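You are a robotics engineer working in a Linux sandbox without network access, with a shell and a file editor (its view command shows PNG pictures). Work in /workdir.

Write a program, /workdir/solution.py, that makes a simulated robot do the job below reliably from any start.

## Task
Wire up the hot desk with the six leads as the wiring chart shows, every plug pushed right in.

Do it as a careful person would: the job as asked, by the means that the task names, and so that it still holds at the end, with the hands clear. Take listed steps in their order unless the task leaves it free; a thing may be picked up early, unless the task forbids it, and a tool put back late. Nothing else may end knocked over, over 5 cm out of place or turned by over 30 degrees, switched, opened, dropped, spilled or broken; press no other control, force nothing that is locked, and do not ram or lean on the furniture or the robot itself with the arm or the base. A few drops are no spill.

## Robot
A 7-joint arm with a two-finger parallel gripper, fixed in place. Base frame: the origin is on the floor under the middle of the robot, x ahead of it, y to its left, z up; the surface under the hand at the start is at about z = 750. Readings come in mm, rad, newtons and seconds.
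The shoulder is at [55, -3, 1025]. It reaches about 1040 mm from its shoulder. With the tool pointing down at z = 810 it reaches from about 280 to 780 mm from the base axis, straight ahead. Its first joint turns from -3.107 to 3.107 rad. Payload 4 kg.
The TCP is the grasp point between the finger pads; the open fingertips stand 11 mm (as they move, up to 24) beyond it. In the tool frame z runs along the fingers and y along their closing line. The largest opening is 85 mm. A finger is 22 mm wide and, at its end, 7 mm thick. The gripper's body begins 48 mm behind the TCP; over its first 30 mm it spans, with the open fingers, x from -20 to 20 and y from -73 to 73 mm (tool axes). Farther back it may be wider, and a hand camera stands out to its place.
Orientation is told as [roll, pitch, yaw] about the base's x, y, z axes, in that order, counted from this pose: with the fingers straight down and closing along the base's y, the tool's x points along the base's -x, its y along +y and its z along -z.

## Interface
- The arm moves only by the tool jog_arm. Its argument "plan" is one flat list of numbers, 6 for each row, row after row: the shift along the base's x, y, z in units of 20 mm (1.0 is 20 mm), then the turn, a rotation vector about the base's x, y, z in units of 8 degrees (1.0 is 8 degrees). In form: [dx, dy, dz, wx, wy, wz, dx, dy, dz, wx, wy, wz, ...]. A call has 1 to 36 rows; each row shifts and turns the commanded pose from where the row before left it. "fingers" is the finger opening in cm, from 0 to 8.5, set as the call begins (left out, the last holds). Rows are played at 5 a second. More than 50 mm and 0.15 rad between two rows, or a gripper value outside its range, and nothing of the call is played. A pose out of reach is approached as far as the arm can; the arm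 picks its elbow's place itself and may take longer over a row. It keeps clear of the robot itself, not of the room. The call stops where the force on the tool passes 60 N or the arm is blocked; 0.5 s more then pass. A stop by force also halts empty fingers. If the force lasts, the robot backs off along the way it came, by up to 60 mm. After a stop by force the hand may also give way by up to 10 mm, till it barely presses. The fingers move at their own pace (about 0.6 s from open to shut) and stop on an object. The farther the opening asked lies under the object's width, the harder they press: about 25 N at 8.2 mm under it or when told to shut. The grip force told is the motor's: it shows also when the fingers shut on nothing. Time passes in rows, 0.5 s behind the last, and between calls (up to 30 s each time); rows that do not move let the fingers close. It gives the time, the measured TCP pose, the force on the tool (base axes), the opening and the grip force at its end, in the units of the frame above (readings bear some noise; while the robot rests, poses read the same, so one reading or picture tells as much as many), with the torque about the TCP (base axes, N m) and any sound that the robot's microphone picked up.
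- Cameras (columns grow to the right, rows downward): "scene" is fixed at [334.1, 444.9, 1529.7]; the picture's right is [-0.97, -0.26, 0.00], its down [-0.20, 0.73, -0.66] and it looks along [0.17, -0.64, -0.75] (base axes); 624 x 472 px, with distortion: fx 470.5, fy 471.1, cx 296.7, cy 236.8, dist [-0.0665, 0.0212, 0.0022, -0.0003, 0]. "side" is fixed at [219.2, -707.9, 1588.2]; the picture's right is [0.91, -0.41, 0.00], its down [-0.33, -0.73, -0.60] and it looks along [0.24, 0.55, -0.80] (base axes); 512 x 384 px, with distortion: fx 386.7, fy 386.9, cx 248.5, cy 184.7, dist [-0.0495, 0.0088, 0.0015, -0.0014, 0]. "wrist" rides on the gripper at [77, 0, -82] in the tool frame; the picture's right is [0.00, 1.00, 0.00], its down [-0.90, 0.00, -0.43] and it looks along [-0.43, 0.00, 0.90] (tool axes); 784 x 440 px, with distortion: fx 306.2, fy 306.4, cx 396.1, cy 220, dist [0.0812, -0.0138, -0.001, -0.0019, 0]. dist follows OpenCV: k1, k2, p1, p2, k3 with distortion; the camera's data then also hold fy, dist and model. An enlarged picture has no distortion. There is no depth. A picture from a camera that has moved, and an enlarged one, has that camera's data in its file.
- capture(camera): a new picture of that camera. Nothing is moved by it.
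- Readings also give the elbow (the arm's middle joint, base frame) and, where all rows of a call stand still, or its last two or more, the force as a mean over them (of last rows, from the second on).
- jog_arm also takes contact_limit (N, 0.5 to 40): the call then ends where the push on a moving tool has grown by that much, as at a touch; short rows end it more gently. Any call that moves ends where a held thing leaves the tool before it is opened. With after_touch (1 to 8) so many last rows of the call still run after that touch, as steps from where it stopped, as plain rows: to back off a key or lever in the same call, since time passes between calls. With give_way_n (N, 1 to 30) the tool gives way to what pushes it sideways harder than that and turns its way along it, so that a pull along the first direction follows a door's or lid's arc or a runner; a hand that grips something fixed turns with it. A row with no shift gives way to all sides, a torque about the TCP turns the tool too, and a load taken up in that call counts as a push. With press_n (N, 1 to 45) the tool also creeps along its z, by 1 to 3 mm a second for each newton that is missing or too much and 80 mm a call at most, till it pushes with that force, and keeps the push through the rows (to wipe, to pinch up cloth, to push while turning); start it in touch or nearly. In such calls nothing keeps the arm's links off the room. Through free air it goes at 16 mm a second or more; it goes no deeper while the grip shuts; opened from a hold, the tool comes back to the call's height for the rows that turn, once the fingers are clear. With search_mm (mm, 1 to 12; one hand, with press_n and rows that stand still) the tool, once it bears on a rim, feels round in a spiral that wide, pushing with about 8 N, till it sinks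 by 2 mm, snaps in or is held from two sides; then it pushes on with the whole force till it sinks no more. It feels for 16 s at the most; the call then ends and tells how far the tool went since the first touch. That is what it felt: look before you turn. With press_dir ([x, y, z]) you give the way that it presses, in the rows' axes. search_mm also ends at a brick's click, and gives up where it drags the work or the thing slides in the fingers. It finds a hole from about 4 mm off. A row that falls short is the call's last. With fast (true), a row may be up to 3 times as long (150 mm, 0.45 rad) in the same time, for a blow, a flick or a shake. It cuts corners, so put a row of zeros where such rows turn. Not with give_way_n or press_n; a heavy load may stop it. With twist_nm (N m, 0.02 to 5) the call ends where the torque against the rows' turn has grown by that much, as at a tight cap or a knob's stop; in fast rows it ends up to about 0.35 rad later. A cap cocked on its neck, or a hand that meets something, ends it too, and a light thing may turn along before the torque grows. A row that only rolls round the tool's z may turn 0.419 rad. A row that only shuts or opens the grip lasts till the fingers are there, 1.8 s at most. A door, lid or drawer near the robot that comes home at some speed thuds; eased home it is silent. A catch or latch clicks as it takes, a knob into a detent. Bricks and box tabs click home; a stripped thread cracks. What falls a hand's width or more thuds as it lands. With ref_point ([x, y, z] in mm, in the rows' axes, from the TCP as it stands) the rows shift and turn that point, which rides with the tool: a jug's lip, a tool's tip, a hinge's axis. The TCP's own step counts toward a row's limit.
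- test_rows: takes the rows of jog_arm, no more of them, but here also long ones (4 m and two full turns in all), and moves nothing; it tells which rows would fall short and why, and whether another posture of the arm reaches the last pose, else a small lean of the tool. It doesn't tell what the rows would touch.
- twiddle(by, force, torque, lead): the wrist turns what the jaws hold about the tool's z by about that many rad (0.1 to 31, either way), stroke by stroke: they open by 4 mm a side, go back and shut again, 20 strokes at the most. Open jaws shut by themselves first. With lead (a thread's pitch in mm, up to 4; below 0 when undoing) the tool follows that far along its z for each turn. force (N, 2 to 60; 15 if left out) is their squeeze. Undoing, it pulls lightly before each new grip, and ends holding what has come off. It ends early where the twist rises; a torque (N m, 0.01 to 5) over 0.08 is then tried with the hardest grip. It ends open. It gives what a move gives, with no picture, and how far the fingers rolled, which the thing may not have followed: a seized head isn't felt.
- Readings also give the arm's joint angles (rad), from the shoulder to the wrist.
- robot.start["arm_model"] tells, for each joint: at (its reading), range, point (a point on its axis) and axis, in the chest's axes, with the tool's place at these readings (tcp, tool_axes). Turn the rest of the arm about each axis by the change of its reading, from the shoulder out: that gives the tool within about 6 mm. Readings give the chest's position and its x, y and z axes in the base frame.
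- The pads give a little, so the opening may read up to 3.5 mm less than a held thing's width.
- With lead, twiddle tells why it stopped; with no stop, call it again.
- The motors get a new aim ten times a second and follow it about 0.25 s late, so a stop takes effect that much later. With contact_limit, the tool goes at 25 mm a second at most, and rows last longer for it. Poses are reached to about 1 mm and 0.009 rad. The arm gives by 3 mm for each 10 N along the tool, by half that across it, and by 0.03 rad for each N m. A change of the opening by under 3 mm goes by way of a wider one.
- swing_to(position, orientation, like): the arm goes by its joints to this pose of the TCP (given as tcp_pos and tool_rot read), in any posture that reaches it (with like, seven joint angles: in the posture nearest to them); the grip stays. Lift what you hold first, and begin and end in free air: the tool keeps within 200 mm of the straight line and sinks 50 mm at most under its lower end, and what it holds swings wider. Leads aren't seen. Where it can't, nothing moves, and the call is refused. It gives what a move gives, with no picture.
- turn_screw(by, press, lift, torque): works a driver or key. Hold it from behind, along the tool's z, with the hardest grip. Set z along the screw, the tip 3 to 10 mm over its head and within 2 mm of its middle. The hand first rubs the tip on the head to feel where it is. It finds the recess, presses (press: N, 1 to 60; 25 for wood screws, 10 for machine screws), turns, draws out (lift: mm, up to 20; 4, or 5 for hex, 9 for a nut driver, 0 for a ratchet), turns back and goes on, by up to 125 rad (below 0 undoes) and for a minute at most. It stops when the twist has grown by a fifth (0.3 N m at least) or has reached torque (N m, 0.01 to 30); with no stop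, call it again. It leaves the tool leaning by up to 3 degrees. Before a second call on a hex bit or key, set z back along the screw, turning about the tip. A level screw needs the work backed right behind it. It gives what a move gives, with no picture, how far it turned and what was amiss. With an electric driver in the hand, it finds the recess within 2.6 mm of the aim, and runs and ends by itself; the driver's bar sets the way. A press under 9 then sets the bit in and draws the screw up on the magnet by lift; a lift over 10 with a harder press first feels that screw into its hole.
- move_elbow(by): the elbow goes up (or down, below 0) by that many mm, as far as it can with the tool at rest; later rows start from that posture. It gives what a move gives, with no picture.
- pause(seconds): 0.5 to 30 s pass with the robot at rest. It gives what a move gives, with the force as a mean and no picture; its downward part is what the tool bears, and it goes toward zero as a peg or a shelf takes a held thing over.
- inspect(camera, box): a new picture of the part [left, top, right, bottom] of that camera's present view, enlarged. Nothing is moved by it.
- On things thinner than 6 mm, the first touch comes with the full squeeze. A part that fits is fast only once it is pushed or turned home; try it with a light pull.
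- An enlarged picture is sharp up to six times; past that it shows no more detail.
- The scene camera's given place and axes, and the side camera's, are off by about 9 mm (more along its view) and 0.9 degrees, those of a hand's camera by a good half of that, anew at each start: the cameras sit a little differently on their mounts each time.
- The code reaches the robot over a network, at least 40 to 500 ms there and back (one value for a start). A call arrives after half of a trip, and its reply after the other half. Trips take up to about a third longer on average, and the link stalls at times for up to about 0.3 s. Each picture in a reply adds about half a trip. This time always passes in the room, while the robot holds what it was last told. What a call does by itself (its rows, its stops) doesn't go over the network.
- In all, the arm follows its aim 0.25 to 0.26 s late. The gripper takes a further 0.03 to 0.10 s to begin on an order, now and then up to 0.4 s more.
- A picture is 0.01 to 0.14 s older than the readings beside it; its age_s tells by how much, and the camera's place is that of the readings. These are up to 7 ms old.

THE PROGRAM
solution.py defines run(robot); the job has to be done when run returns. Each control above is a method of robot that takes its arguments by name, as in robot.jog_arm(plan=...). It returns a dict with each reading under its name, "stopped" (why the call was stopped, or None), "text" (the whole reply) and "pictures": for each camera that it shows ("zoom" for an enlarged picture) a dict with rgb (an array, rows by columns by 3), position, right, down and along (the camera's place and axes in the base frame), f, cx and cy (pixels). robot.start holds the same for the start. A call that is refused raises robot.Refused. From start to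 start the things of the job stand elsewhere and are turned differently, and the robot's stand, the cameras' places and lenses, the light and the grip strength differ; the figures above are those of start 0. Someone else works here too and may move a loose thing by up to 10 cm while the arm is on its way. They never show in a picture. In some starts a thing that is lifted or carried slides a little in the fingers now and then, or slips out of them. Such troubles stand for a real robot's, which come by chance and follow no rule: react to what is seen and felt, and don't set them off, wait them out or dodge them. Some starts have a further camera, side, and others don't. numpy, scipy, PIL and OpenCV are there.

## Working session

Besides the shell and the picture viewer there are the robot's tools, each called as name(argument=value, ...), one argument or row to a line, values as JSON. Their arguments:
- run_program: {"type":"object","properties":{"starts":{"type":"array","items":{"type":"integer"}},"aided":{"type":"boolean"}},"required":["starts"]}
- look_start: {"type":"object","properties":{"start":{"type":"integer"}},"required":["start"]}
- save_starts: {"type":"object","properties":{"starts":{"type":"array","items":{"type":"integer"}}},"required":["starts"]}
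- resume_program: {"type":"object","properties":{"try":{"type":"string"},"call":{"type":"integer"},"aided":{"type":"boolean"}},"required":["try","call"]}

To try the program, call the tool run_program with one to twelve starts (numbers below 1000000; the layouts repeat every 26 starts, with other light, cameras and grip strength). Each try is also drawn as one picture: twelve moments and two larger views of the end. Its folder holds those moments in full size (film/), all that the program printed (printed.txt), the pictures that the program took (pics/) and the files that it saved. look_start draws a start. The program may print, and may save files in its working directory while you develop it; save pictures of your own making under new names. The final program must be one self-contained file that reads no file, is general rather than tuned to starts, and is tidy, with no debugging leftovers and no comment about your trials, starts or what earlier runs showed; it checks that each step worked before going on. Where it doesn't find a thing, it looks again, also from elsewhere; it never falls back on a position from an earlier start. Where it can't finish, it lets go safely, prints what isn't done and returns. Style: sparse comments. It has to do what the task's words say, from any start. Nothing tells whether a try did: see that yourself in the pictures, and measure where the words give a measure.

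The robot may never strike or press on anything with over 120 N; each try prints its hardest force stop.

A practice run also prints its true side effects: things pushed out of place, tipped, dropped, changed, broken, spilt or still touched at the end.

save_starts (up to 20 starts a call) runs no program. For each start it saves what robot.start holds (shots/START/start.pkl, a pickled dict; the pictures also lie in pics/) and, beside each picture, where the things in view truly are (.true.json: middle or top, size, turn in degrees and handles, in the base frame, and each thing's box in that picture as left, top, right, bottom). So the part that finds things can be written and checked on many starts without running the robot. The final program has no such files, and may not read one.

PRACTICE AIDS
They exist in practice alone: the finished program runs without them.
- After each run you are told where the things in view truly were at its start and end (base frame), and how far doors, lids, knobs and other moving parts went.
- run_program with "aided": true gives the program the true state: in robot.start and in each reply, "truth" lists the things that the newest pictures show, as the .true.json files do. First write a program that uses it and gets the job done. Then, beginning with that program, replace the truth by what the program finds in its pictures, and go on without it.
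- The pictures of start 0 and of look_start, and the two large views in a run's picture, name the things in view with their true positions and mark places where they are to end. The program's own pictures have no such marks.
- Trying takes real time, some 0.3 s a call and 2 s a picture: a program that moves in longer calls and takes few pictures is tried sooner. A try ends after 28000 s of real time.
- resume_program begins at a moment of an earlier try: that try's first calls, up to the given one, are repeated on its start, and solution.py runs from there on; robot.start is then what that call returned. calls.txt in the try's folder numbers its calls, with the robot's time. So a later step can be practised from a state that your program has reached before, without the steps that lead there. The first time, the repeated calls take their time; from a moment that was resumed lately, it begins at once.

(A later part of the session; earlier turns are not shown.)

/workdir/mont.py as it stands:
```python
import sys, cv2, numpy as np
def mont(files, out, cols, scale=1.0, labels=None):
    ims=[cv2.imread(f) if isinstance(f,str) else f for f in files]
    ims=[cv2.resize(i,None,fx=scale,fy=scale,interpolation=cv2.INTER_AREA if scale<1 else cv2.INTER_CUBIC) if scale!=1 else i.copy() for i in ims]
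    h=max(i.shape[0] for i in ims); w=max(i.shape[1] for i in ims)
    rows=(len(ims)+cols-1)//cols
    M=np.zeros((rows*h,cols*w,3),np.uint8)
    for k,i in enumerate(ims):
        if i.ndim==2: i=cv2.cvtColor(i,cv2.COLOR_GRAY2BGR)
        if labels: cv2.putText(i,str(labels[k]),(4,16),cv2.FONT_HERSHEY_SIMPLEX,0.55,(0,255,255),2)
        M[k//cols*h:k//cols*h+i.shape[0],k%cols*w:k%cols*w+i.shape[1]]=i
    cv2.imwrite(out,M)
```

View /workdir/runs/003_start0/film.png

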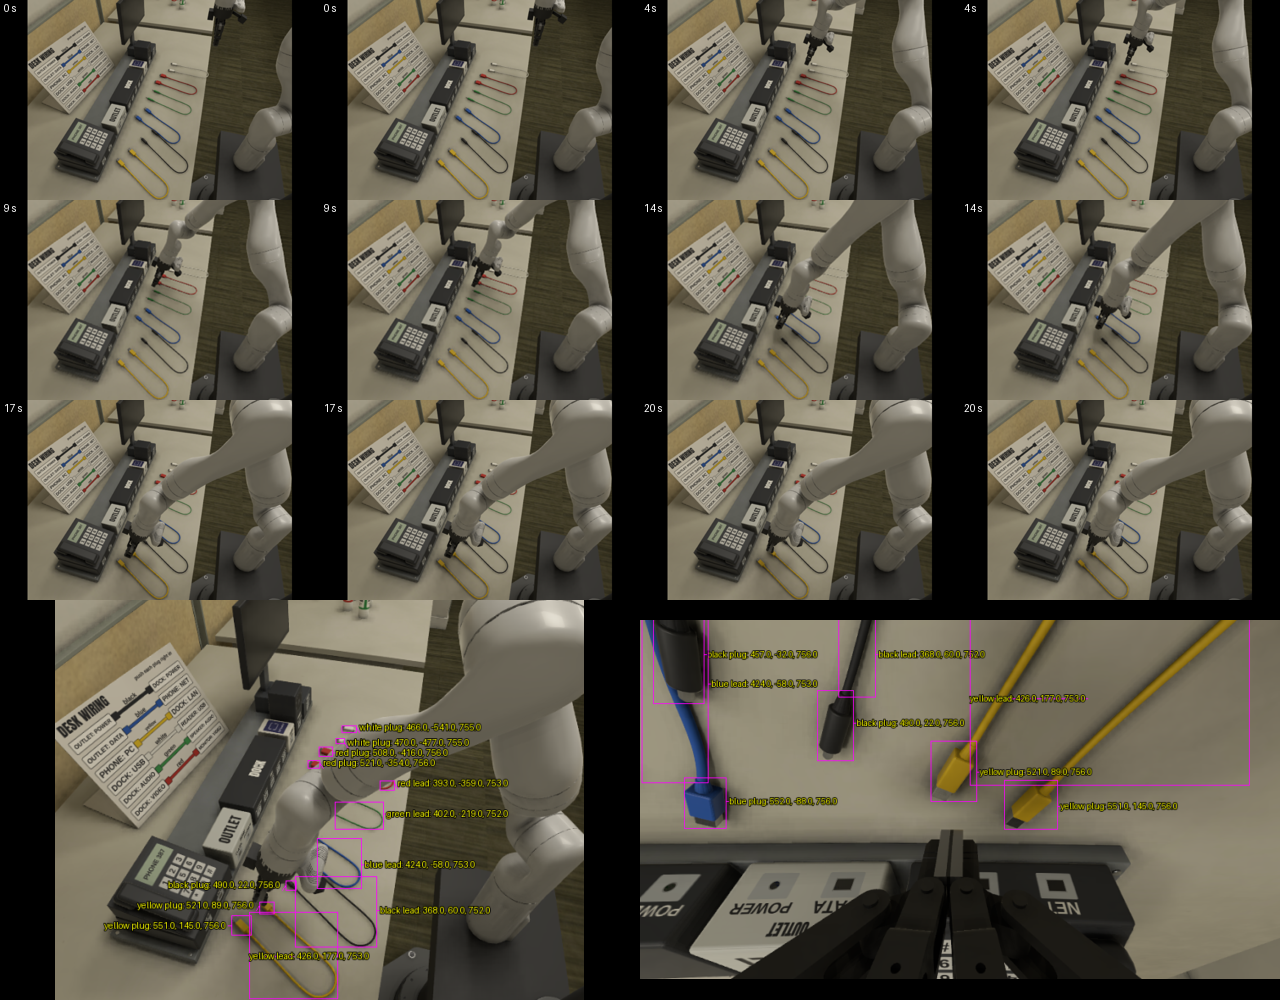

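```bash
cd /workdir; python3 -c "
from mont import *
d='runs/003_start0/pics/'
mont([d+x+'.png' for x in ['007_wrist','008_zoom','010_wrist','012_zoom','014_wrist','015_zoom','017_wrist','018_zoom']],'v/a.png',2)
mont([d+x+'.png' for x in ['001_zoom','027_zoom','005_side']],'v/b.png',3)
"
```

```text
(no output)
```

View /workdir/v/a.png

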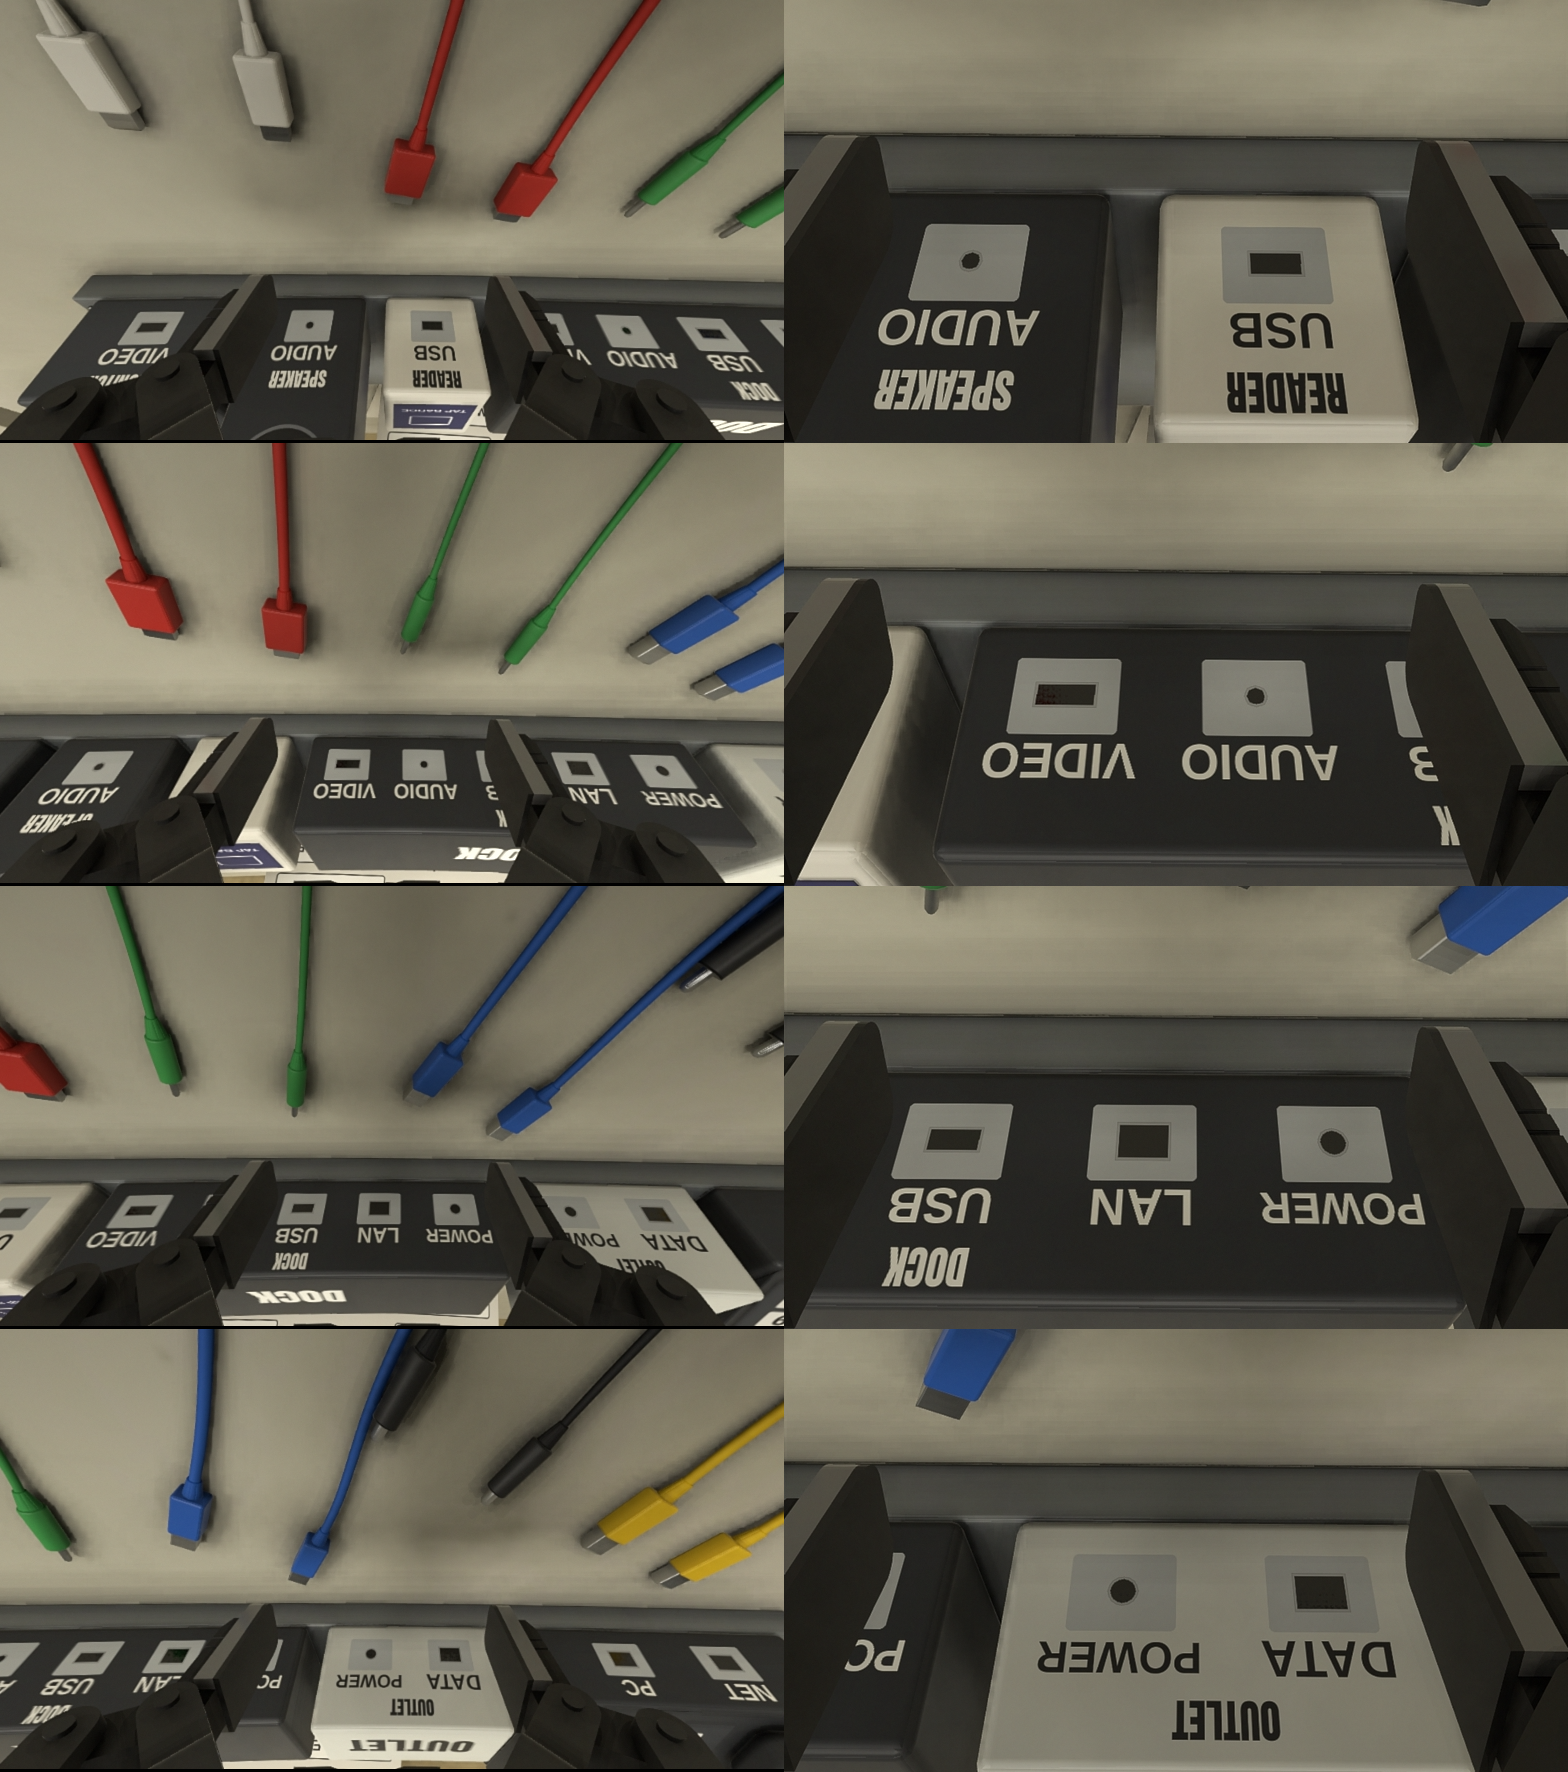

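View /workdir/v/b.png

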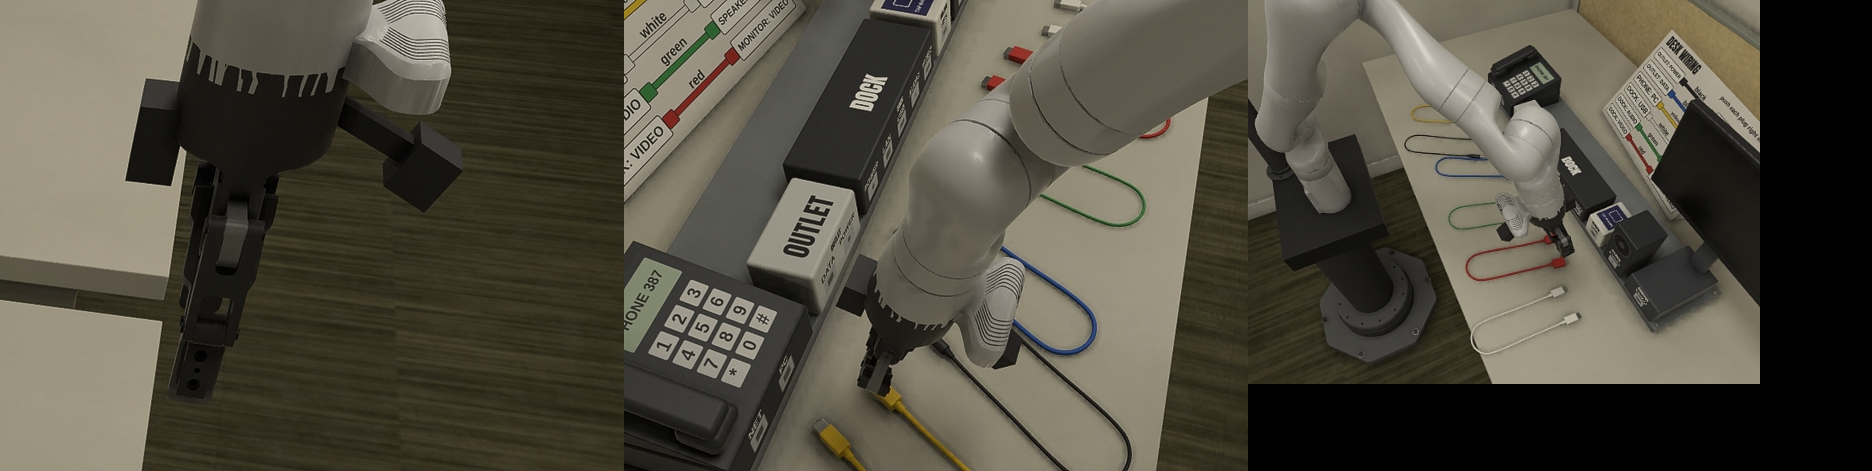

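```bash
cd /workdir; python3 -c "
import json, numpy as np
for i in range(26):
    T={}
    for c in ('scene','side','wrist'):
        for t in json.load(open(f'shots/{i}/pics/000_{c}.true.json'))['things']:
            if 'plug' in t['name']: T[(t['name'],tuple(t['centre']))]=t
    print(i,' '.join(f\"{k[0][:3]}({k[1][0]:.0f},{k[1][1]:.0f},{k[1][2]:.0f};{(t['yaw']+90+180)%360-180:.0f}{'' if t['tilt']==90 else '/'+str(t['tilt'])})\" for k,t in sorted(T.items())))
"
cat > solution.py <<'E'
import numpy as np, pickle, time
from scipy.spatial.transform import Rotation as Rot
R0=np.diag([-1.,1,-1])
def pose(r): return np.array(r['tcp_pos'],float), Rot.from_euler('xyz',r['tool_rot']).as_matrix()@R0
def ori(yaw,tilt=0): return Rot.from_euler('xyz',[0,-np.radians(tilt),np.radians(yaw)]).as_matrix()@R0
class A:
    def __init__(s,robot): s.r=robot; s.last=robot.start; s.log=[]; s.p,s.R=pose(s.last)
    def go(s,p,R,**k):
        p=np.array(p,float)
        d=p-s.p; w=Rot.from_matrix(R@s.R.T).as_rotvec()
        n=int(max(1,np.ceil(np.linalg.norm(d)/40),np.ceil(np.linalg.norm(w)/0.12)))
        row=list(d/n/20)+list(np.degrees(w)/n/8)
        s.last=s.r.jog_arm(plan=[float(x) for x in row*n],**k)
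        s.p,s.R=p,R
        q,Q=pose(s.last)
        print('go',p,n,'err',(q-p).round(1),Rot.from_matrix(Q@R.T).as_rotvec().round(3),s.last['t'],s.last['stopped'],s.last['joint angles'])
    def cap(s,c,box=None):
        r=s.r.capture(camera=c) if box is None else s.r.inspect(camera=c,box=box)
        s.log.append((s.last['tcp_pos'],s.last['tool_rot'],s.last['opening'],r['pictures'],r.get('truth')))
def run(robot):
    a=A(robot)
    a.go([430,-400,1000],ori(0,0)); a.cap('wrist')
    a.go([480,-400,900],ori(0,0)); a.cap('wrist')
    for x,y,z,yaw,tilt in [(520,-480,820,-3,25),(520,-400,820,-3,25),(520,-400,840,-30,20),(520,-400,840,25,20),(530,-320,820,-3,25),(540,-320,810,-3,0),(530,-240,820,-3,25),(530,-160,820,-3,25),(530,-80,820,-3,25),(530,0,820,-3,25),(530,80,820,-3,25),(530,80,840,-30,10)]:
        a.go([x,y,z],ori(yaw,tilt))
        a.cap('wrist')
        a.cap('wrist',[282,240,512,370])
    pickle.dump(a.log,open('log.pkl','wb'))
E
```

```text
0 bla(457,-32,756;-32) bla(490,22,756;-32) blu(520,-144,756;-30) blu(552,-88,756;-30) gre(516,-284,755;-15) gre(533,-222,755;-15) whi(466,-541,755;-3) whi(470,-477,755;-3) yel(521,89,756;-29) yel(551,145,756;-29)
1 bla(434,-51,756;-11) bla(446,11,756;-11) blu(499,-172,756;-8) blu(507,-109,756;-8) gre(542,-331,755;-19) gre(563,-270,755;-19) whi(530,-544,755;12) whi(543,-607,755;12) yel(435,106,756;-12) yel(449,169,756;-12)
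2 bla(245,577,756;19) bla(266,517,756;19) blu(340,447,756;42) blu(383,399,756;42) gre(419,353,755;76) gre(481,337,755;76) whi(615,106,755;56) whi(667,69,755;56) yel(99,552,756;74) yel(161,535,756;74)
3 bla(429,-71,756;-27) bla(458,-14,756;-27) blu(501,-153,756;4) blu(506,-217,756;4) gre(476,-258,755;6) gre(482,-322,755;6) whi(504,-546,755;36) whi(541,-597,755;36) yel(547,33,756;-11) yel(560,96,756;-11)
4 bla(317,555,756;23) bla(343,496,756;23) blu(389,364,756;21) blu(413,304,756;21) gre(530,289,755;15) gre(546,227,755;15) whi(649,118,755;48) whi(696,75,755;48) yel(145,472,756;81) yel(208,461,756;81)
5 bla(478,-302,756;-26) bla(505,-244,756;-26) blu(334,-469,756;-23) blu(359,-409,756;-23) gre(225,-434,755;-55) gre(274,-398,755;-58) whi(-10,-669,755;-19) whi(11,-609,755;-19) yel(586,-233,756;-33) yel(620,-179,756;-33)
6 bla(378,-39,756;13) bla(393,-101,756;13) blu(461,-122,756;21) blu(484,-182,756;21) gre(459,-271,755;17) gre(478,-332,755;17) whi(442,-664,755;-3) whi(445,-600,755;-3) yel(427,33,756;0) yel(427,97,756;0)
7 bla(519,64,756;20) bla(541,4,756;20) blu(453,-44,756;32) blu(475,-107,756;31) gre(554,-221,755;24) gre(580,-279,755;24) whi(513,-458,755;12) whi(527,-520,755;12) yel(546,178,756;-10) yel(557,241,756;-10)
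8 bla(551,21,756;31) bla(584,-35,756;31) blu(439,-209,756;16/89) blu(451,-273,756;15) gre(529,-141,755;18) gre(548,-202,755;18) whi(416,-420,756;12/86) whi(425,-484,755;10) yel(385,159,756;22) yel(409,100,756;22)
9 bla(426,41,756;21/88) bla(432,59,756;2) blu(446,-104,756;-23) blu(470,-46,756;-23) gre(416,-197,755;37) gre(454,-249,755;37) whi(366,-453,755;3) whi(381,-502,755;6) yel(333,210,756;18) yel(353,149,756;18)
10 bla(515,11,756;16) bla(529,-43,756;17) blu(537,-152,756;-22) blu(558,-99,757;-23/88) gre(563,-263,755;-4) gre(567,-199,755;-4) whi(412,-523,755;-24) whi(438,-465,755;-24) yel(512,205,756;-14) yel(527,267,756;-14)
11 bla(537,67,756;-12) bla(550,129,756;-12) blu(479,24,756;18) blu(498,-37,756;18) gre(525,-105,755;9) gre(535,-168,755;9) whi(550,-467,755;29) whi(581,-523,755;29) yel(467,195,756;-4) yel(472,258,756;-4)
12 bla(395,488,756;34) bla(431,435,756;34) blu(450,313,756;36) blu(488,262,756;36) gre(564,248,755;35) gre(601,196,755;35) whi(737,23,755;36) whi(774,-29,755;36) yel(206,420,756;77) yel(268,405,756;77)
13 bla(379,416,756;62) bla(435,386,756;55) blu(458,311,756;43) blu(496,260,756;42/89) gre(555,335,755;29) gre(587,279,755;29) whi(596,44,755;59) whi(651,11,755;59) yel(218,659,756;10) yel(229,596,756;10)
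14 bla(517,76,756;-15) bla(531,139,756;-15) blu(530,-17,756;29) blu(560,-73,756;29) gre(487,-190,755;-23) gre(515,-139,756;-25/86) whi(451,-419,755;34) whi(487,-472,755;34) yel(406,160,757;-12/87) yel(419,224,756;-13)
15 bla(389,50,756;31) bla(422,-5,756;31) blu(399,-85,756;27) blu(428,-142,756;27) gre(440,-212,755;29) gre(470,-268,755;29) whi(478,-453,755;25) whi(505,-511,755;25) yel(360,114,756;-11) yel(372,177,756;-11)
16 bla(352,-70,756;-31) bla(385,-15,756;-31) blu(497,-76,756;9) blu(507,-139,756;9) gre(435,-220,755;5) gre(440,-284,755;5) whi(358,-443,755;54) whi(418,-510,755;36) yel(372,147,756;-8) yel(381,210,756;-8)
17 bla(337,-238,756;-56) bla(390,-203,756;-56) blu(306,-364,756;-31) blu(339,-309,756;-31) gre(243,-466,755;-16) gre(261,-404,755;-16) whi(-57,-634,755;-30) whi(-25,-579,755;-30) yel(420,-268,756;-47) yel(467,-224,756;-47)
18 bla(535,207,756;23) bla(557,147,756;20) blu(496,16,756;-28) blu(528,71,757;-28/88) gre(533,-126,755;-24) gre(559,-68,755;-24) whi(552,-447,755;-1) whi(552,-383,755;-1) yel(439,310,756;13) yel(453,248,756;13)
19 bla(335,335,756;20) bla(356,275,756;20) blu(436,316,756;38) blu(476,266,756;38) gre(628,255,755;23) gre(654,196,755;23) whi(753,70,755;31) whi(784,14,755;29) yel(223,501,756;23) yel(248,442,756;23)
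20 bla(428,458,756;42) bla(470,410,756;42) blu(414,356,756;45) blu(458,309,757;43/88) gre(525,305,755;17) gre(544,244,755;17) whi(635,106,755;44) whi(679,59,755;44) yel(206,615,756;45) yel(251,570,756;45)
21 bla(463,67,756;-15) bla(480,129,756;-15) blu(419,-81,756;0) blu(419,-17,756;0) gre(449,-143,755;22) gre(473,-202,755;22) whi(410,-455,755;-27) whi(424,-418,755;-39) yel(463,300,756;11) yel(475,237,756;11)
22 bla(269,617,756;35) bla(306,565,756;35) blu(337,462,756;41) blu(379,413,756;41) gre(484,343,755;40) gre(525,293,755;39) whi(583,126,755;66) whi(642,100,755;66) yel(190,600,756;30) yel(212,538,756;31)
23 bla(368,508,756;25) bla(395,450,756;25) blu(434,268,756;49) blu(483,226,756;49) gre(464,335,755;77) gre(526,320,755;77) whi(720,154,755;24) whi(746,96,755;24) yel(229,660,756;36) yel(267,608,756;36)
24 bla(285,368,756;46) bla(330,324,756;46) blu(484,363,756;34) blu(520,309,756;34) gre(554,260,755;62) gre(610,230,755;58) whi(699,68,755;43) whi(742,21,755;43) yel(169,484,756;42) yel(212,437,756;42)
25 bla(369,498,756;57) bla(422,463,756;57) blu(359,359,756;71) blu(419,338,756;71) gre(491,373,755;23) gre(516,314,755;23) whi(735,139,755;8) whi(743,75,755;10) yel(244,580,756;72) yel(304,560,756;72)
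```

run_program(
  starts=[0],
  aided=true,
)

```text
start 0: the program ran to its end; ended at 29 s after 40 calls; force stops 0; side effects: none; picture: runs/004_start0/film.png
truly, at the start (base frame, mm): black lead middle [368.0, 60.0, 752.0]; black plug middle [490.0, 22.0, 756.0], turned -122.0 degrees; black plug middle [457.0, -32.0, 756.0], turned -122.0 degrees; blue lead middle [424.0, -58.0, 753.0]; blue plug middle [552.0, -88.0, 756.0], turned -120.0 degrees; blue plug middle [520.0, -144.0, 756.0], turned -120.0 degrees; yellow lead middle [426.0, 177.0, 753.0]; yellow plug middle [551.0, 145.0, 756.0], turned -119.0 degrees; yellow plug middle [521.0, 89.0, 756.0], turned -119.0 degrees; white lead middle [344.0, -503.0, 752.0]; white plug middle [470.0, -477.0, 755.0], turned -93.0 degrees; white plug middle [466.0, -541.0, 755.0], turned -93.0 degrees; green lead middle [402.0, -219.0, 752.0]; green plug middle [533.0, -222.0, 755.0], turned -105.0 degrees; green plug middle [516.0, -284.0, 755.0], turned -105.0 degrees; red lead middle [393.0, -359.0, 753.0]
truly, at the end (base frame, mm): black lead middle [368.0, 60.0, 752.0]; black plug middle [490.0, 22.0, 756.0], turned -122.0 degrees; black plug middle [457.0, -32.0, 756.0], turned -122.0 degrees; blue lead middle [424.0, -58.0, 753.0]; blue plug middle [552.0, -88.0, 756.0], turned -120.0 degrees; blue plug middle [520.0, -144.0, 756.0], turned -120.0 degrees; yellow lead middle [426.0, 177.0, 753.0]; yellow plug middle [551.0, 145.0, 756.0], turned -119.0 degrees; yellow plug middle [521.0, 89.0, 756.0], turned -119.0 degrees; white lead middle [344.0, -503.0, 752.0]; white plug middle [470.0, -477.0, 755.0], turned -93.0 degrees; white plug middle [466.0, -541.0, 755.0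], turned -93.0 degrees; green lead middle [402.0, -219.0, 752.0]; green plug middle [533.0, -222.0, 755.0], turned -105.0 degrees; green plug middle [516.0, -284.0, 755.0], turned -105.0 degrees; red lead middle [393.0, -359.0, 753.0]
go [ 430. -400. 1000.] 5 err [0.3 0.  0. ] [0.    0.004 0.   ] 1.7 None [-0.834, 0.602, -0.017, 1.169, 0.012, 1.374, -2.325]
go [ 480. -400.  900.] 3 err [-0.1  1.3 -0.8] [0.    0.002 0.   ] 3.3 None [-0.771, 0.761, -0.021, 1.206, 0.017, 1.176, -2.391]
go [ 520. -480.  820.] 4 err [ 0.9  0.4 -0.3] [ 0.005  0.003 -0.002] 5.1 None [-1.087, 0.909, -0.239, 1.319, -0.244, 0.674, -2.061]
go [ 520. -400.  820.] 2 err [-0.3  1.5  0.7] [ 0.     0.002 -0.005] 6.9 None [-1.04, 0.794, -0.274, 1.597, -0.257, 0.48, -2.114]
go [ 520. -400.  840.] 4 err [0.1 0.5 0.9] [-0.002 -0.004 -0.001] 9.1 None [-0.689, 0.707, 0.108, 1.613, -0.318, 0.499, -2.653]
go [ 520. -400.  840.] 8 err [-0.4 -0.2 -0.6] [ 0.003 -0.001 -0.004] 12.0 None [-1.045, 0.869, -0.3, 1.311, -0.14, 0.894, -1.768]
go [ 530. -320.  820.] 5 err [-0.4 -1.   0.2] [-0.    -0.002 -0.004] 14.4 None [-0.918, 0.714, -0.255, 1.782, -0.337, 0.339, -2.145]
go [ 540. -320.  810.] 4 err [-0.5 -1.2  0.5] [-0.002  0.    -0.004] 16.5 None [-0.527, 0.859, 0.122, 1.321, -0.11, 0.967, -2.529]
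go [ 530. -240.  820.] 4 err [-0.6 -1.2  0.3] [-0.003 -0.001 -0.005] 18.7 None [-0.782, 0.641, -0.253, 1.957, -0.372, 0.195, -2.239]
go [ 530. -160.  820.] 2 err [-2.1  0.8  0.9] [-0.002 -0.003 -0.002] 20.4 None [-0.585, 0.579, -0.218, 2.094, -0.459, 0.075, -2.32]
go [530. -80. 820.] 2 err [-2.7 -0.3  2.1] [-0.002 -0.002 -0.004] 22.2 None [-0.316, 0.538, -0.133, 2.178, -0.571, -0.002, -2.41]
go [530.   0. 820.] 2 err [-2.3  1.1 -0.3] [-0.    -0.002 -0.004] 24.0 None [0.035, 0.527, 0.019, 2.206, -0.721, -0.037, -2.494]
go [530.  80. 820.] 2 err [ 0.   2.  -1.2] [-0.    -0.002 -0.004] 25.7 None [0.464, 0.553, 0.283, 2.171, -0.873, 0.026, -2.58]
go [530.  80. 840.] 5 err [-0.8  0.3  0.6] [-0.002 -0.    -0.001] 28.2 None [0.965, 0.859, 1.189, 1.871, -0.93, 0.913, -3.06]
```

```bash
cd /workdir; cat > dev.py <<'E'
import numpy as np, cv2, pickle, json
from scipy.spatial.transform import Rotation as Rot
from scipy.optimize import least_squares
from mont import mont
np.set_printoptions(precision=2,suppress=True,linewidth=200)
R0=np.diag([-1.,1,-1])
def camRt(p):
    R=np.array([p['right'],p['down'],p['along']],float).T
    u,_,v=np.linalg.svd(R); return u@v,np.array(p['position'],float)
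def K(p): return np.array([[p['f'],0,p['cx']],[0,p.get('fy',p['f']),p['cy']],[0,0,1]])
def dist(p): return np.array(p.get('dist',np.zeros(5)),float)
def proj(p,X,corr=None):
    R,t=camRt(p)
    if corr is not None: t=t+R@corr[:3]; R=R@Rot.from_rotvec(corr[3:6]).as_matrix()
    c=(np.asarray(X,float)-t)@R
    x,y=c[...,0]/c[...,2],c[...,1]/c[...,2]
    k=dist(p); r2=x*x+y*y; g=1+k[0]*r2+k[1]*r2*r2
    xd=x*g+2*k[2]*x*y+k[3]*(r2+2*x*x); yd=y*g+k[2]*(r2+2*y*y)+2*k[3]*x*y
    return np.stack([p['f']*xd+p['cx'],p.get('fy',p['f'])*yd+p['cy']],-1)
def warp(p,O,U,V,w,h,corr=None):
    i,j=np.meshgrid(np.arange(w),np.arange(h))
    X=np.array(O)+i[...,None]*np.array(U)+j[...,None]*np.array(V)
    uv=proj(p,X,corr).astype(np.float32)
    return cv2.remap(p['rgb'],uv[...,0],uv[...,1],cv2.INTER_LINEAR)
def bgr(a): return np.ascontiguousarray(a[...,::-1])
E
python3 -c "
from dev import *
L=pickle.load(open('runs/004_start0/log.pkl','rb'))
P=[list(l[3].values())[0] for l in L]
ims=[]
for k,p in enumerate(P):
    if 'dist' in p and k>1:
        ims.append(bgr(warp(p,[610,200,850],[0,-0.5,0],[0,0,-0.5],1600,200)))
mont(ims[::2],'v/a.png',1)
mont([bgr(P[0]['rgb']),bgr(P[1]['rgb'])],'v/b.png',2)
for l,p in zip(L,P):
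    R=Rot.from_euler('xyz',l[1]).as_matrix()@R0
    Rc,t=camRt(p)
    print(R.T@(t-l[0]),Rot.from_matrix(R.T@Rc).as_euler('xyz',degrees=True),p['f'],p['cx'],p['cy'],p['rgb'].shape)
"
```

```text
[ 77.52   0.9  -79.79] [-25.63   0.12  89.97] 306.2 396.1 220.0 (440, 784, 3)
[ 77.36   0.3  -79.65] [-25.56   0.11  89.99] 306.2 396.1 220.0 (440, 784, 3)
[ 77.97   0.55 -80.55] [-25.55  -0.07  90.08] 306.2 396.1 220.0 (440, 784, 3)
[ 78.02   0.64 -80.68] [-25.59  -0.1   90.08] 1055.2 388.0 -66.5 (443, 784, 3)
[ 77.57  -0.04 -80.59] [-25.53   0.16  90.03] 306.2 396.1 220.0 (440, 784, 3)
[ 77.49   0.06 -80.77] [-25.51   0.21  90.02] 1055.2 388.0 -66.5 (443, 784, 3)
[ 77.67   0.39 -80.84] [-25.43  -0.06  89.98] 306.2 396.1 220.0 (440, 784, 3)
[ 77.81   0.25 -80.57] [-25.4   -0.06  89.93] 1055.2 388.0 -66.5 (443, 784, 3)
[ 77.6    0.13 -81.13] [-25.39   0.08  89.88] 306.2 396.1 220.0 (440, 784, 3)
[ 77.47   0.27 -80.97] [-25.39   0.07  89.93] 1055.2 388.0 -66.5 (443, 784, 3)
[ 77.16   1.28 -80.53] [-25.43   0.06  90.11] 306.2 396.1 220.0 (440, 784, 3)
[ 77.98   1.33 -80.91] [-25.39   0.11  90.07] 1055.2 388.0 -66.5 (443, 784, 3)
[ 77.38   0.81 -79.9 ] [-25.46   0.08  89.95] 306.2 396.1 220.0 (440, 784, 3)
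[ 77.49   1.01 -79.6 ] [-25.47   0.09  89.94] 1055.2 388.0 -66.5 (443, 784, 3)
[ 76.81   0.36 -80.58] [-25.51   0.2   89.95] 306.2 396.1 220.0 (440, 784, 3)
[ 76.84   0.16 -80.49] [-25.5    0.28  89.95] 1055.2 388.0 -66.5 (443, 784, 3)
[ 77.05   0.62 -80.81] [-25.39   0.13  90.01] 306.2 396.1 220.0 (440, 784, 3)
[ 76.94   0.23 -80.76] [-25.39   0.17  90.02] 1055.2 388.0 -66.5 (443, 784, 3)
[ 77.49   0.19 -80.9 ] [-25.47   0.17  89.94] 306.2 396.1 220.0 (440, 784, 3)
[ 77.47  -0.11 -80.89] [-25.46   0.21  89.94] 1055.2 388.0 -66.5 (443, 784, 3)
[ 77.2    0.17 -80.77] [-25.47   0.08  89.95] 306.2 396.1 220.0 (440, 784, 3)
[ 77.18   0.47 -80.87] [-25.45   0.11  89.95] 1055.2 388.0 -66.5 (443, 784, 3)
[ 77.64  -0.05 -80.75] [-25.46   0.09  89.94] 306.2 396.1 220.0 (440, 784, 3)
[ 77.53   0.35 -80.81] [-25.45   0.11  89.94] 1055.2 388.0 -66.5 (443, 784, 3)
[ 77.42   0.21 -80.4 ] [-25.49   0.1   89.89] 306.2 396.1 220.0 (440, 784, 3)
[ 77.39   0.12 -80.29] [-25.47   0.12  89.87] 1055.2 388.0 -66.5 (443, 784, 3)
```

View /workdir/v/a.png

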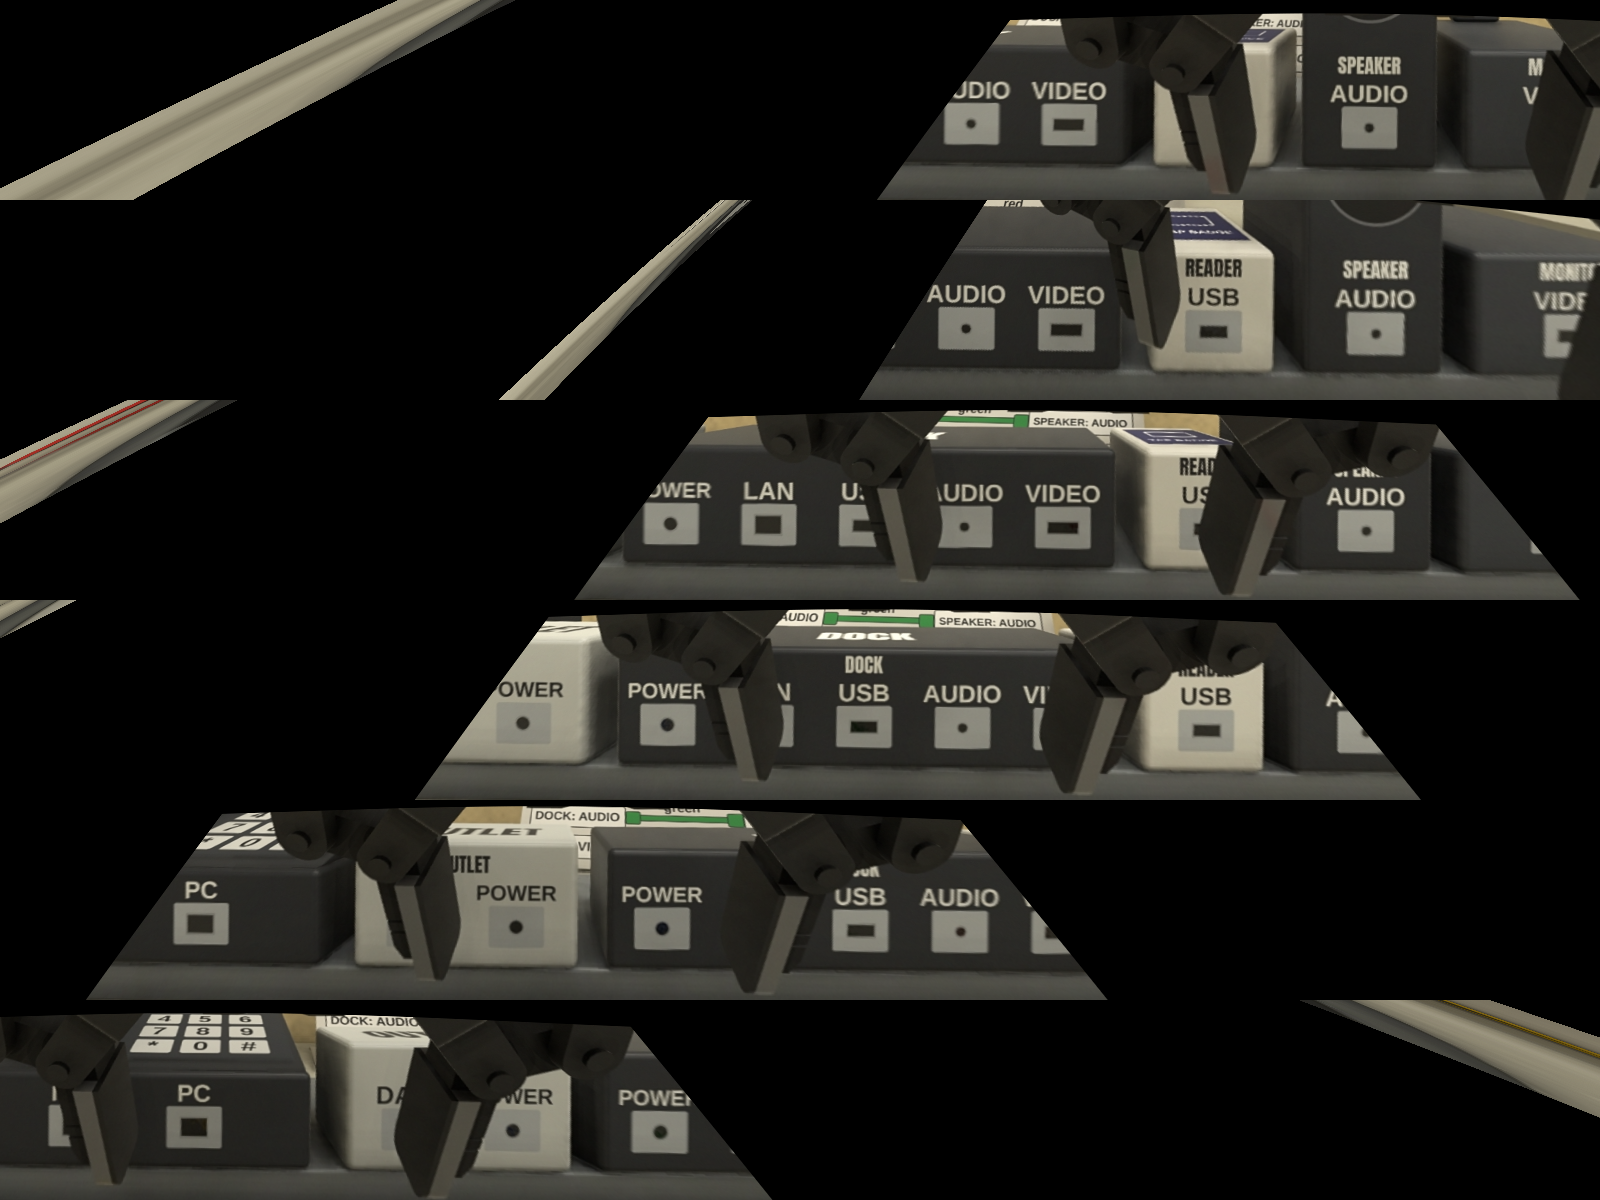

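```bash
cd /workdir; cat > fit0.py <<'E'
from dev import *
L=pickle.load(open('runs/004_start0/log.pkl','rb'))
P=[list(l[3].values())[0] for l in L]
ys=200-0.5*np.array([70,196,418,517,664,766,863,962,1064,1208,1370,1570])
ys[0]=200-0.5*75
holes=[(11.7,9),(11.7,9),(11.7,9),(6,6),(6,6),(11.7,9),(13,6),(4,4),(14.5,6),(13,6),(4,4),(14.5,6)]
def templ(h,bg,res):
    S=4; n=int(round(17/res)),int(round(12.5/res))
    x,y=np.meshgrid((np.arange((2*n[0]+1)*S)-((2*n[0]+1)*S-1)/2)*res/S,(np.arange((2*n[1]+1)*S)-((2*n[1]+1)*S-1)/2)*res/S)
    T=np.full(x.shape,bg,np.float32); T[(abs(x)<14)&(abs(y)<10.5)]=1
    T[(np.hypot(x,y)<h[0]/2) if h[0]==h[1] else ((abs(x)<h[0]/2)&(abs(y)<h[1]/2))]=0.25
    return cv2.resize(T,None,fx=1/S,fy=1/S,interpolation=cv2.INTER_AREA)
white=[2,3,9]
def model(q):
    x0,yaw,z=q[6:9]; u=np.array([-np.sin(yaw),np.cos(yaw),0])
    return np.array([x0,0,z])+q[9:,None]*u,u
q=np.r_[np.zeros(6),610,0,787,ys]
for it,(res,rng) in enumerate([(0.5,14),(0.25,4),(0.2,2)]):
    X,u=model(q); obs=[]
    for k,p in enumerate(P):
        if k<2: continue
        for s in range(12):
            uv=proj(p,X[s],q[:6]); H,W=p['rgb'].shape[:2]
            R,t=camRt(p); c=(X[s]-t)@R
            if c[2]<20 or abs(c[0]/c[2])>1.2 or not(20<uv[0]<W-20 and 10<uv[1]<H-10): continue
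            T=templ(holes[s],1.15 if s in white else 0.3,res); m=int(rng/res)
            h,w=T.shape[0]+2*m,T.shape[1]+2*m
            O=X[s]+u*res*(w-1)/2+np.array([0,0,res*(h-1)/2])
            g=warp(p,O,-u*res,[0,0,-res],w,h,q[:6]).astype(np.float32).mean(2)
            S=cv2.matchTemplate(g,T,cv2.TM_CCOEFF_NORMED); j,i=np.unravel_index(S.argmax(),S.shape)
            if S.max()<0.8 or not(0<i<2*m and 0<j<2*m): continue
            f=lambda a,b,c:(a-c)/(2*(a-2*b+c))
            di=i-m+f(*S[j,i-1:i+2]); dj=j-m+f(*S[j-1:j+2,i])
            obs.append((k,s,proj(p,X[s]-u*res*di-np.array([0,0,res*dj]),q[:6]),S.max(),np.linalg.norm(c)))
    def res_(q):
        X,u=model(q)
        return np.concatenate([(proj(P[k],X[s],q[:6])-uv)/P[k]['f']*d for k,s,uv,_,d in obs]+[q[:3]/5*0.2,q[3:6]/0.01*0.2,(q[9:]-ys)*1e-3])
    r=least_squares(res_,q,loss='soft_l1',f_scale=0.3,x_scale='jac'); q=r.x
    e=r.fun[:2*len(obs)].reshape(-1,2)
    print(len(obs),e.std(0),q[:3],np.degrees(q[3:6]),q[6],np.degrees(q[7]),q[8],q[9:],np.diff(q[9:]))
for k in range(2,len(P)):
    print(k,P[k]['age_s'],' '.join(f'{o[1]}:({a[0]:.2f},{a[1]:.2f})' for o,a in zip(obs,e) if o[0]==k))
np.save('q0.npy',q)
E
python3 fit0.py
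```

```text
63 [0.2  0.15] [ 5.66  0.75 -9.37] [-0.23 -0.   -0.57] 606.7312328291723 0.0038192033843047393 792.5682475222794 [ 170.03  110.14    1.33  -50.77 -124.87 -174.86 -225.03 -274.94 -324.65 -397.83 -477.77 -574.89] [ -59.89 -108.81  -52.1   -74.1   -49.99  -50.17  -49.91  -49.71  -73.18  -79.93  -97.12]
63 [0.2  0.15] [ 5.79  0.79 -9.41] [-0.23 -0.01 -0.58] 606.7386673216121 0.006373494459140634 792.678202103001 [ 170.16  110.24    1.47  -50.64 -124.75 -174.77 -224.88 -274.81 -324.53 -397.7  -477.65 -574.78] [ -59.92 -108.77  -52.11  -74.11  -50.02  -50.11  -49.93  -49.72  -73.17  -79.95  -97.13]
63 [0.2  0.15] [ 5.79  0.79 -9.4 ] [-0.23 -0.01 -0.58] 606.742355609749 0.0063917292728012465 792.6724014295113 [ 170.16  110.23    1.47  -50.64 -124.75 -174.77 -224.88 -274.81 -324.53 -397.7  -477.65 -574.78] [ -59.92 -108.77  -52.11  -74.11  -50.02  -50.11  -49.93  -49.73  -73.17  -79.95  -97.13]
2 0.017 7:(0.13,0.01) 8:(0.32,0.01) 10:(0.18,-0.08)
3 0.024 10:(-0.10,-0.10)
4 0.03 6:(0.02,0.28) 7:(0.20,0.24) 9:(0.26,0.25) 11:(0.01,0.39)
5 0.036 9:(0.04,0.11)
6 0.023 7:(-0.44,-0.03) 8:(0.04,-0.04) 9:(-0.03,0.16) 10:(0.13,-0.04)
7 0.043 9:(-0.15,-0.03) 10:(-0.18,-0.14)
8 0.049 2:(-0.58,-0.10) 4:(0.28,0.37) 8:(0.08,-0.10) 9:(-0.19,-0.05) 10:(-0.14,-0.18)
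9 0.022 8:(-0.10,-0.21) 9:(-0.33,-0.16)
10 0.041 4:(-0.05,0.09) 5:(0.08,0.08) 7:(0.54,0.10) 8:(0.22,0.06) 10:(0.10,-0.00)
11 0.028 7:(-0.16,-0.04) 8:(-0.21,-0.04)
12 0.024 7:(-0.16,0.01) 8:(-0.14,0.04)
13 0.044 
14 0.04 3:(-0.11,-0.29) 4:(0.11,-0.27) 6:(0.09,-0.19) 7:(0.19,-0.16) 9:(0.53,-0.03)
15 0.047 6:(-0.21,-0.29) 7:(-0.15,-0.31)
16 0.033 2:(0.09,0.26) 4:(-0.09,0.06) 5:(-0.05,0.07) 8:(-0.14,0.18)
17 0.029 4:(-0.30,-0.11) 5:(-0.30,-0.09)
18 0.026 1:(0.13,0.06) 3:(0.20,0.13) 4:(0.11,0.03) 6:(0.04,0.03) 7:(0.00,0.04)
19 0.036 3:(-0.01,-0.00) 4:(-0.12,-0.05)
20 0.042 0:(-0.01,-0.07) 1:(-0.09,-0.02) 2:(0.29,0.05) 3:(0.19,0.08) 5:(0.10,-0.10)
21 0.028 2:(-0.09,-0.18)
22 0.045 1:(0.06,0.07) 4:(0.01,0.10)
23 0.041 1:(-0.19,-0.10)
24 0.017 0:(-0.03,-0.14) 2:(0.05,0.01) 3:(-0.14,0.13)
25 0.027 
```

```bash
cd /workdir; cat > solution.py <<'E'
import numpy as np, pickle, time
from scipy.spatial.transform import Rotation as Rot
R0=np.diag([-1.,1,-1])
def pose(r): return np.array(r['tcp_pos'],float), Rot.from_euler('xyz',r['tool_rot']).as_matrix()@R0
def ori(yaw,tilt=0): return Rot.from_euler('xyz',[0,-np.radians(tilt),np.radians(yaw)]).as_matrix()@R0
class A:
    def __init__(s,robot): s.r=robot; s.last=robot.start; s.log=[]; s.p,s.R=pose(s.last)
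    def go(s,p,R,rest=0,**k):
        p=np.array(p,float)
        d=p-s.p; w=Rot.from_matrix(R@s.R.T).as_rotvec()
        n=int(max(1,np.ceil(np.linalg.norm(d)/40),np.ceil(np.linalg.norm(w)/0.12)))
        row=list(d/n/20)+list(np.degrees(w)/n/8)
        s.last=s.r.jog_arm(plan=[float(x) for x in row*n]+[0.]*6*rest,**k)
        s.p,s.R=p,R
        s.show('go')
    def show(s,w):
        q,Q=pose(s.last)
        print(w,s.p,'err',(q-s.p).round(1),Rot.from_matrix(Q@s.R.T).as_rotvec().round(3),s.last['t'],s.last['stopped'],s.last['contact_force'],s.last['opening'],s.last['grasp_force'])
    def cap(s,c,box=None):
        r=s.r.capture(camera=c) if box is None else s.r.inspect(camera=c,box=box)
        s.log.append((s.last['tcp_pos'],s.last['tool_rot'],s.last['opening'],r['pictures'],r.get('truth')))
def run(robot):
    a=A(robot)
    a.go([480,-400,900],ori(0,0))
    for x,y,yaw in [(470,-477,-3),(521,-354,-12),(533,-222,-15),(552,-88,-30),(490,22,-32)]:
        c,s=np.cos(np.radians(yaw)),np.sin(np.radians(yaw))
        a.go([x+70*c,y+70*s,830],ori(yaw,0),rest=3)
        a.cap('wrist',[330,40,480,170])
        a.go([x,y,800],ori(yaw-40,10),rest=3)
        a.cap('wrist',[310,190,490,300])
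    for k in range(4):
        a.last=robot.pause(seconds=0.5); a.show('pause')
    a.go([480,-100,850],ori(0,0),fingers=0)
    for k in range(5):
        a.last=robot.pause(seconds=0.5); a.show('pause')
    a.go([470,-180,790],ori(0,0),fingers=0)
    a.cap('wrist',[330,260,470,400])
    a.go([470,-180,755],ori(0,0),contact_limit=3)
    print(a.last['text'])
    a.last=robot.pause(seconds=0.5); a.show('pause')
    a.go([470,-180,790],ori(0,0))
    pickle.dump(a.log,open('log.pkl','wb'))
E
```

```text
(no output)
```

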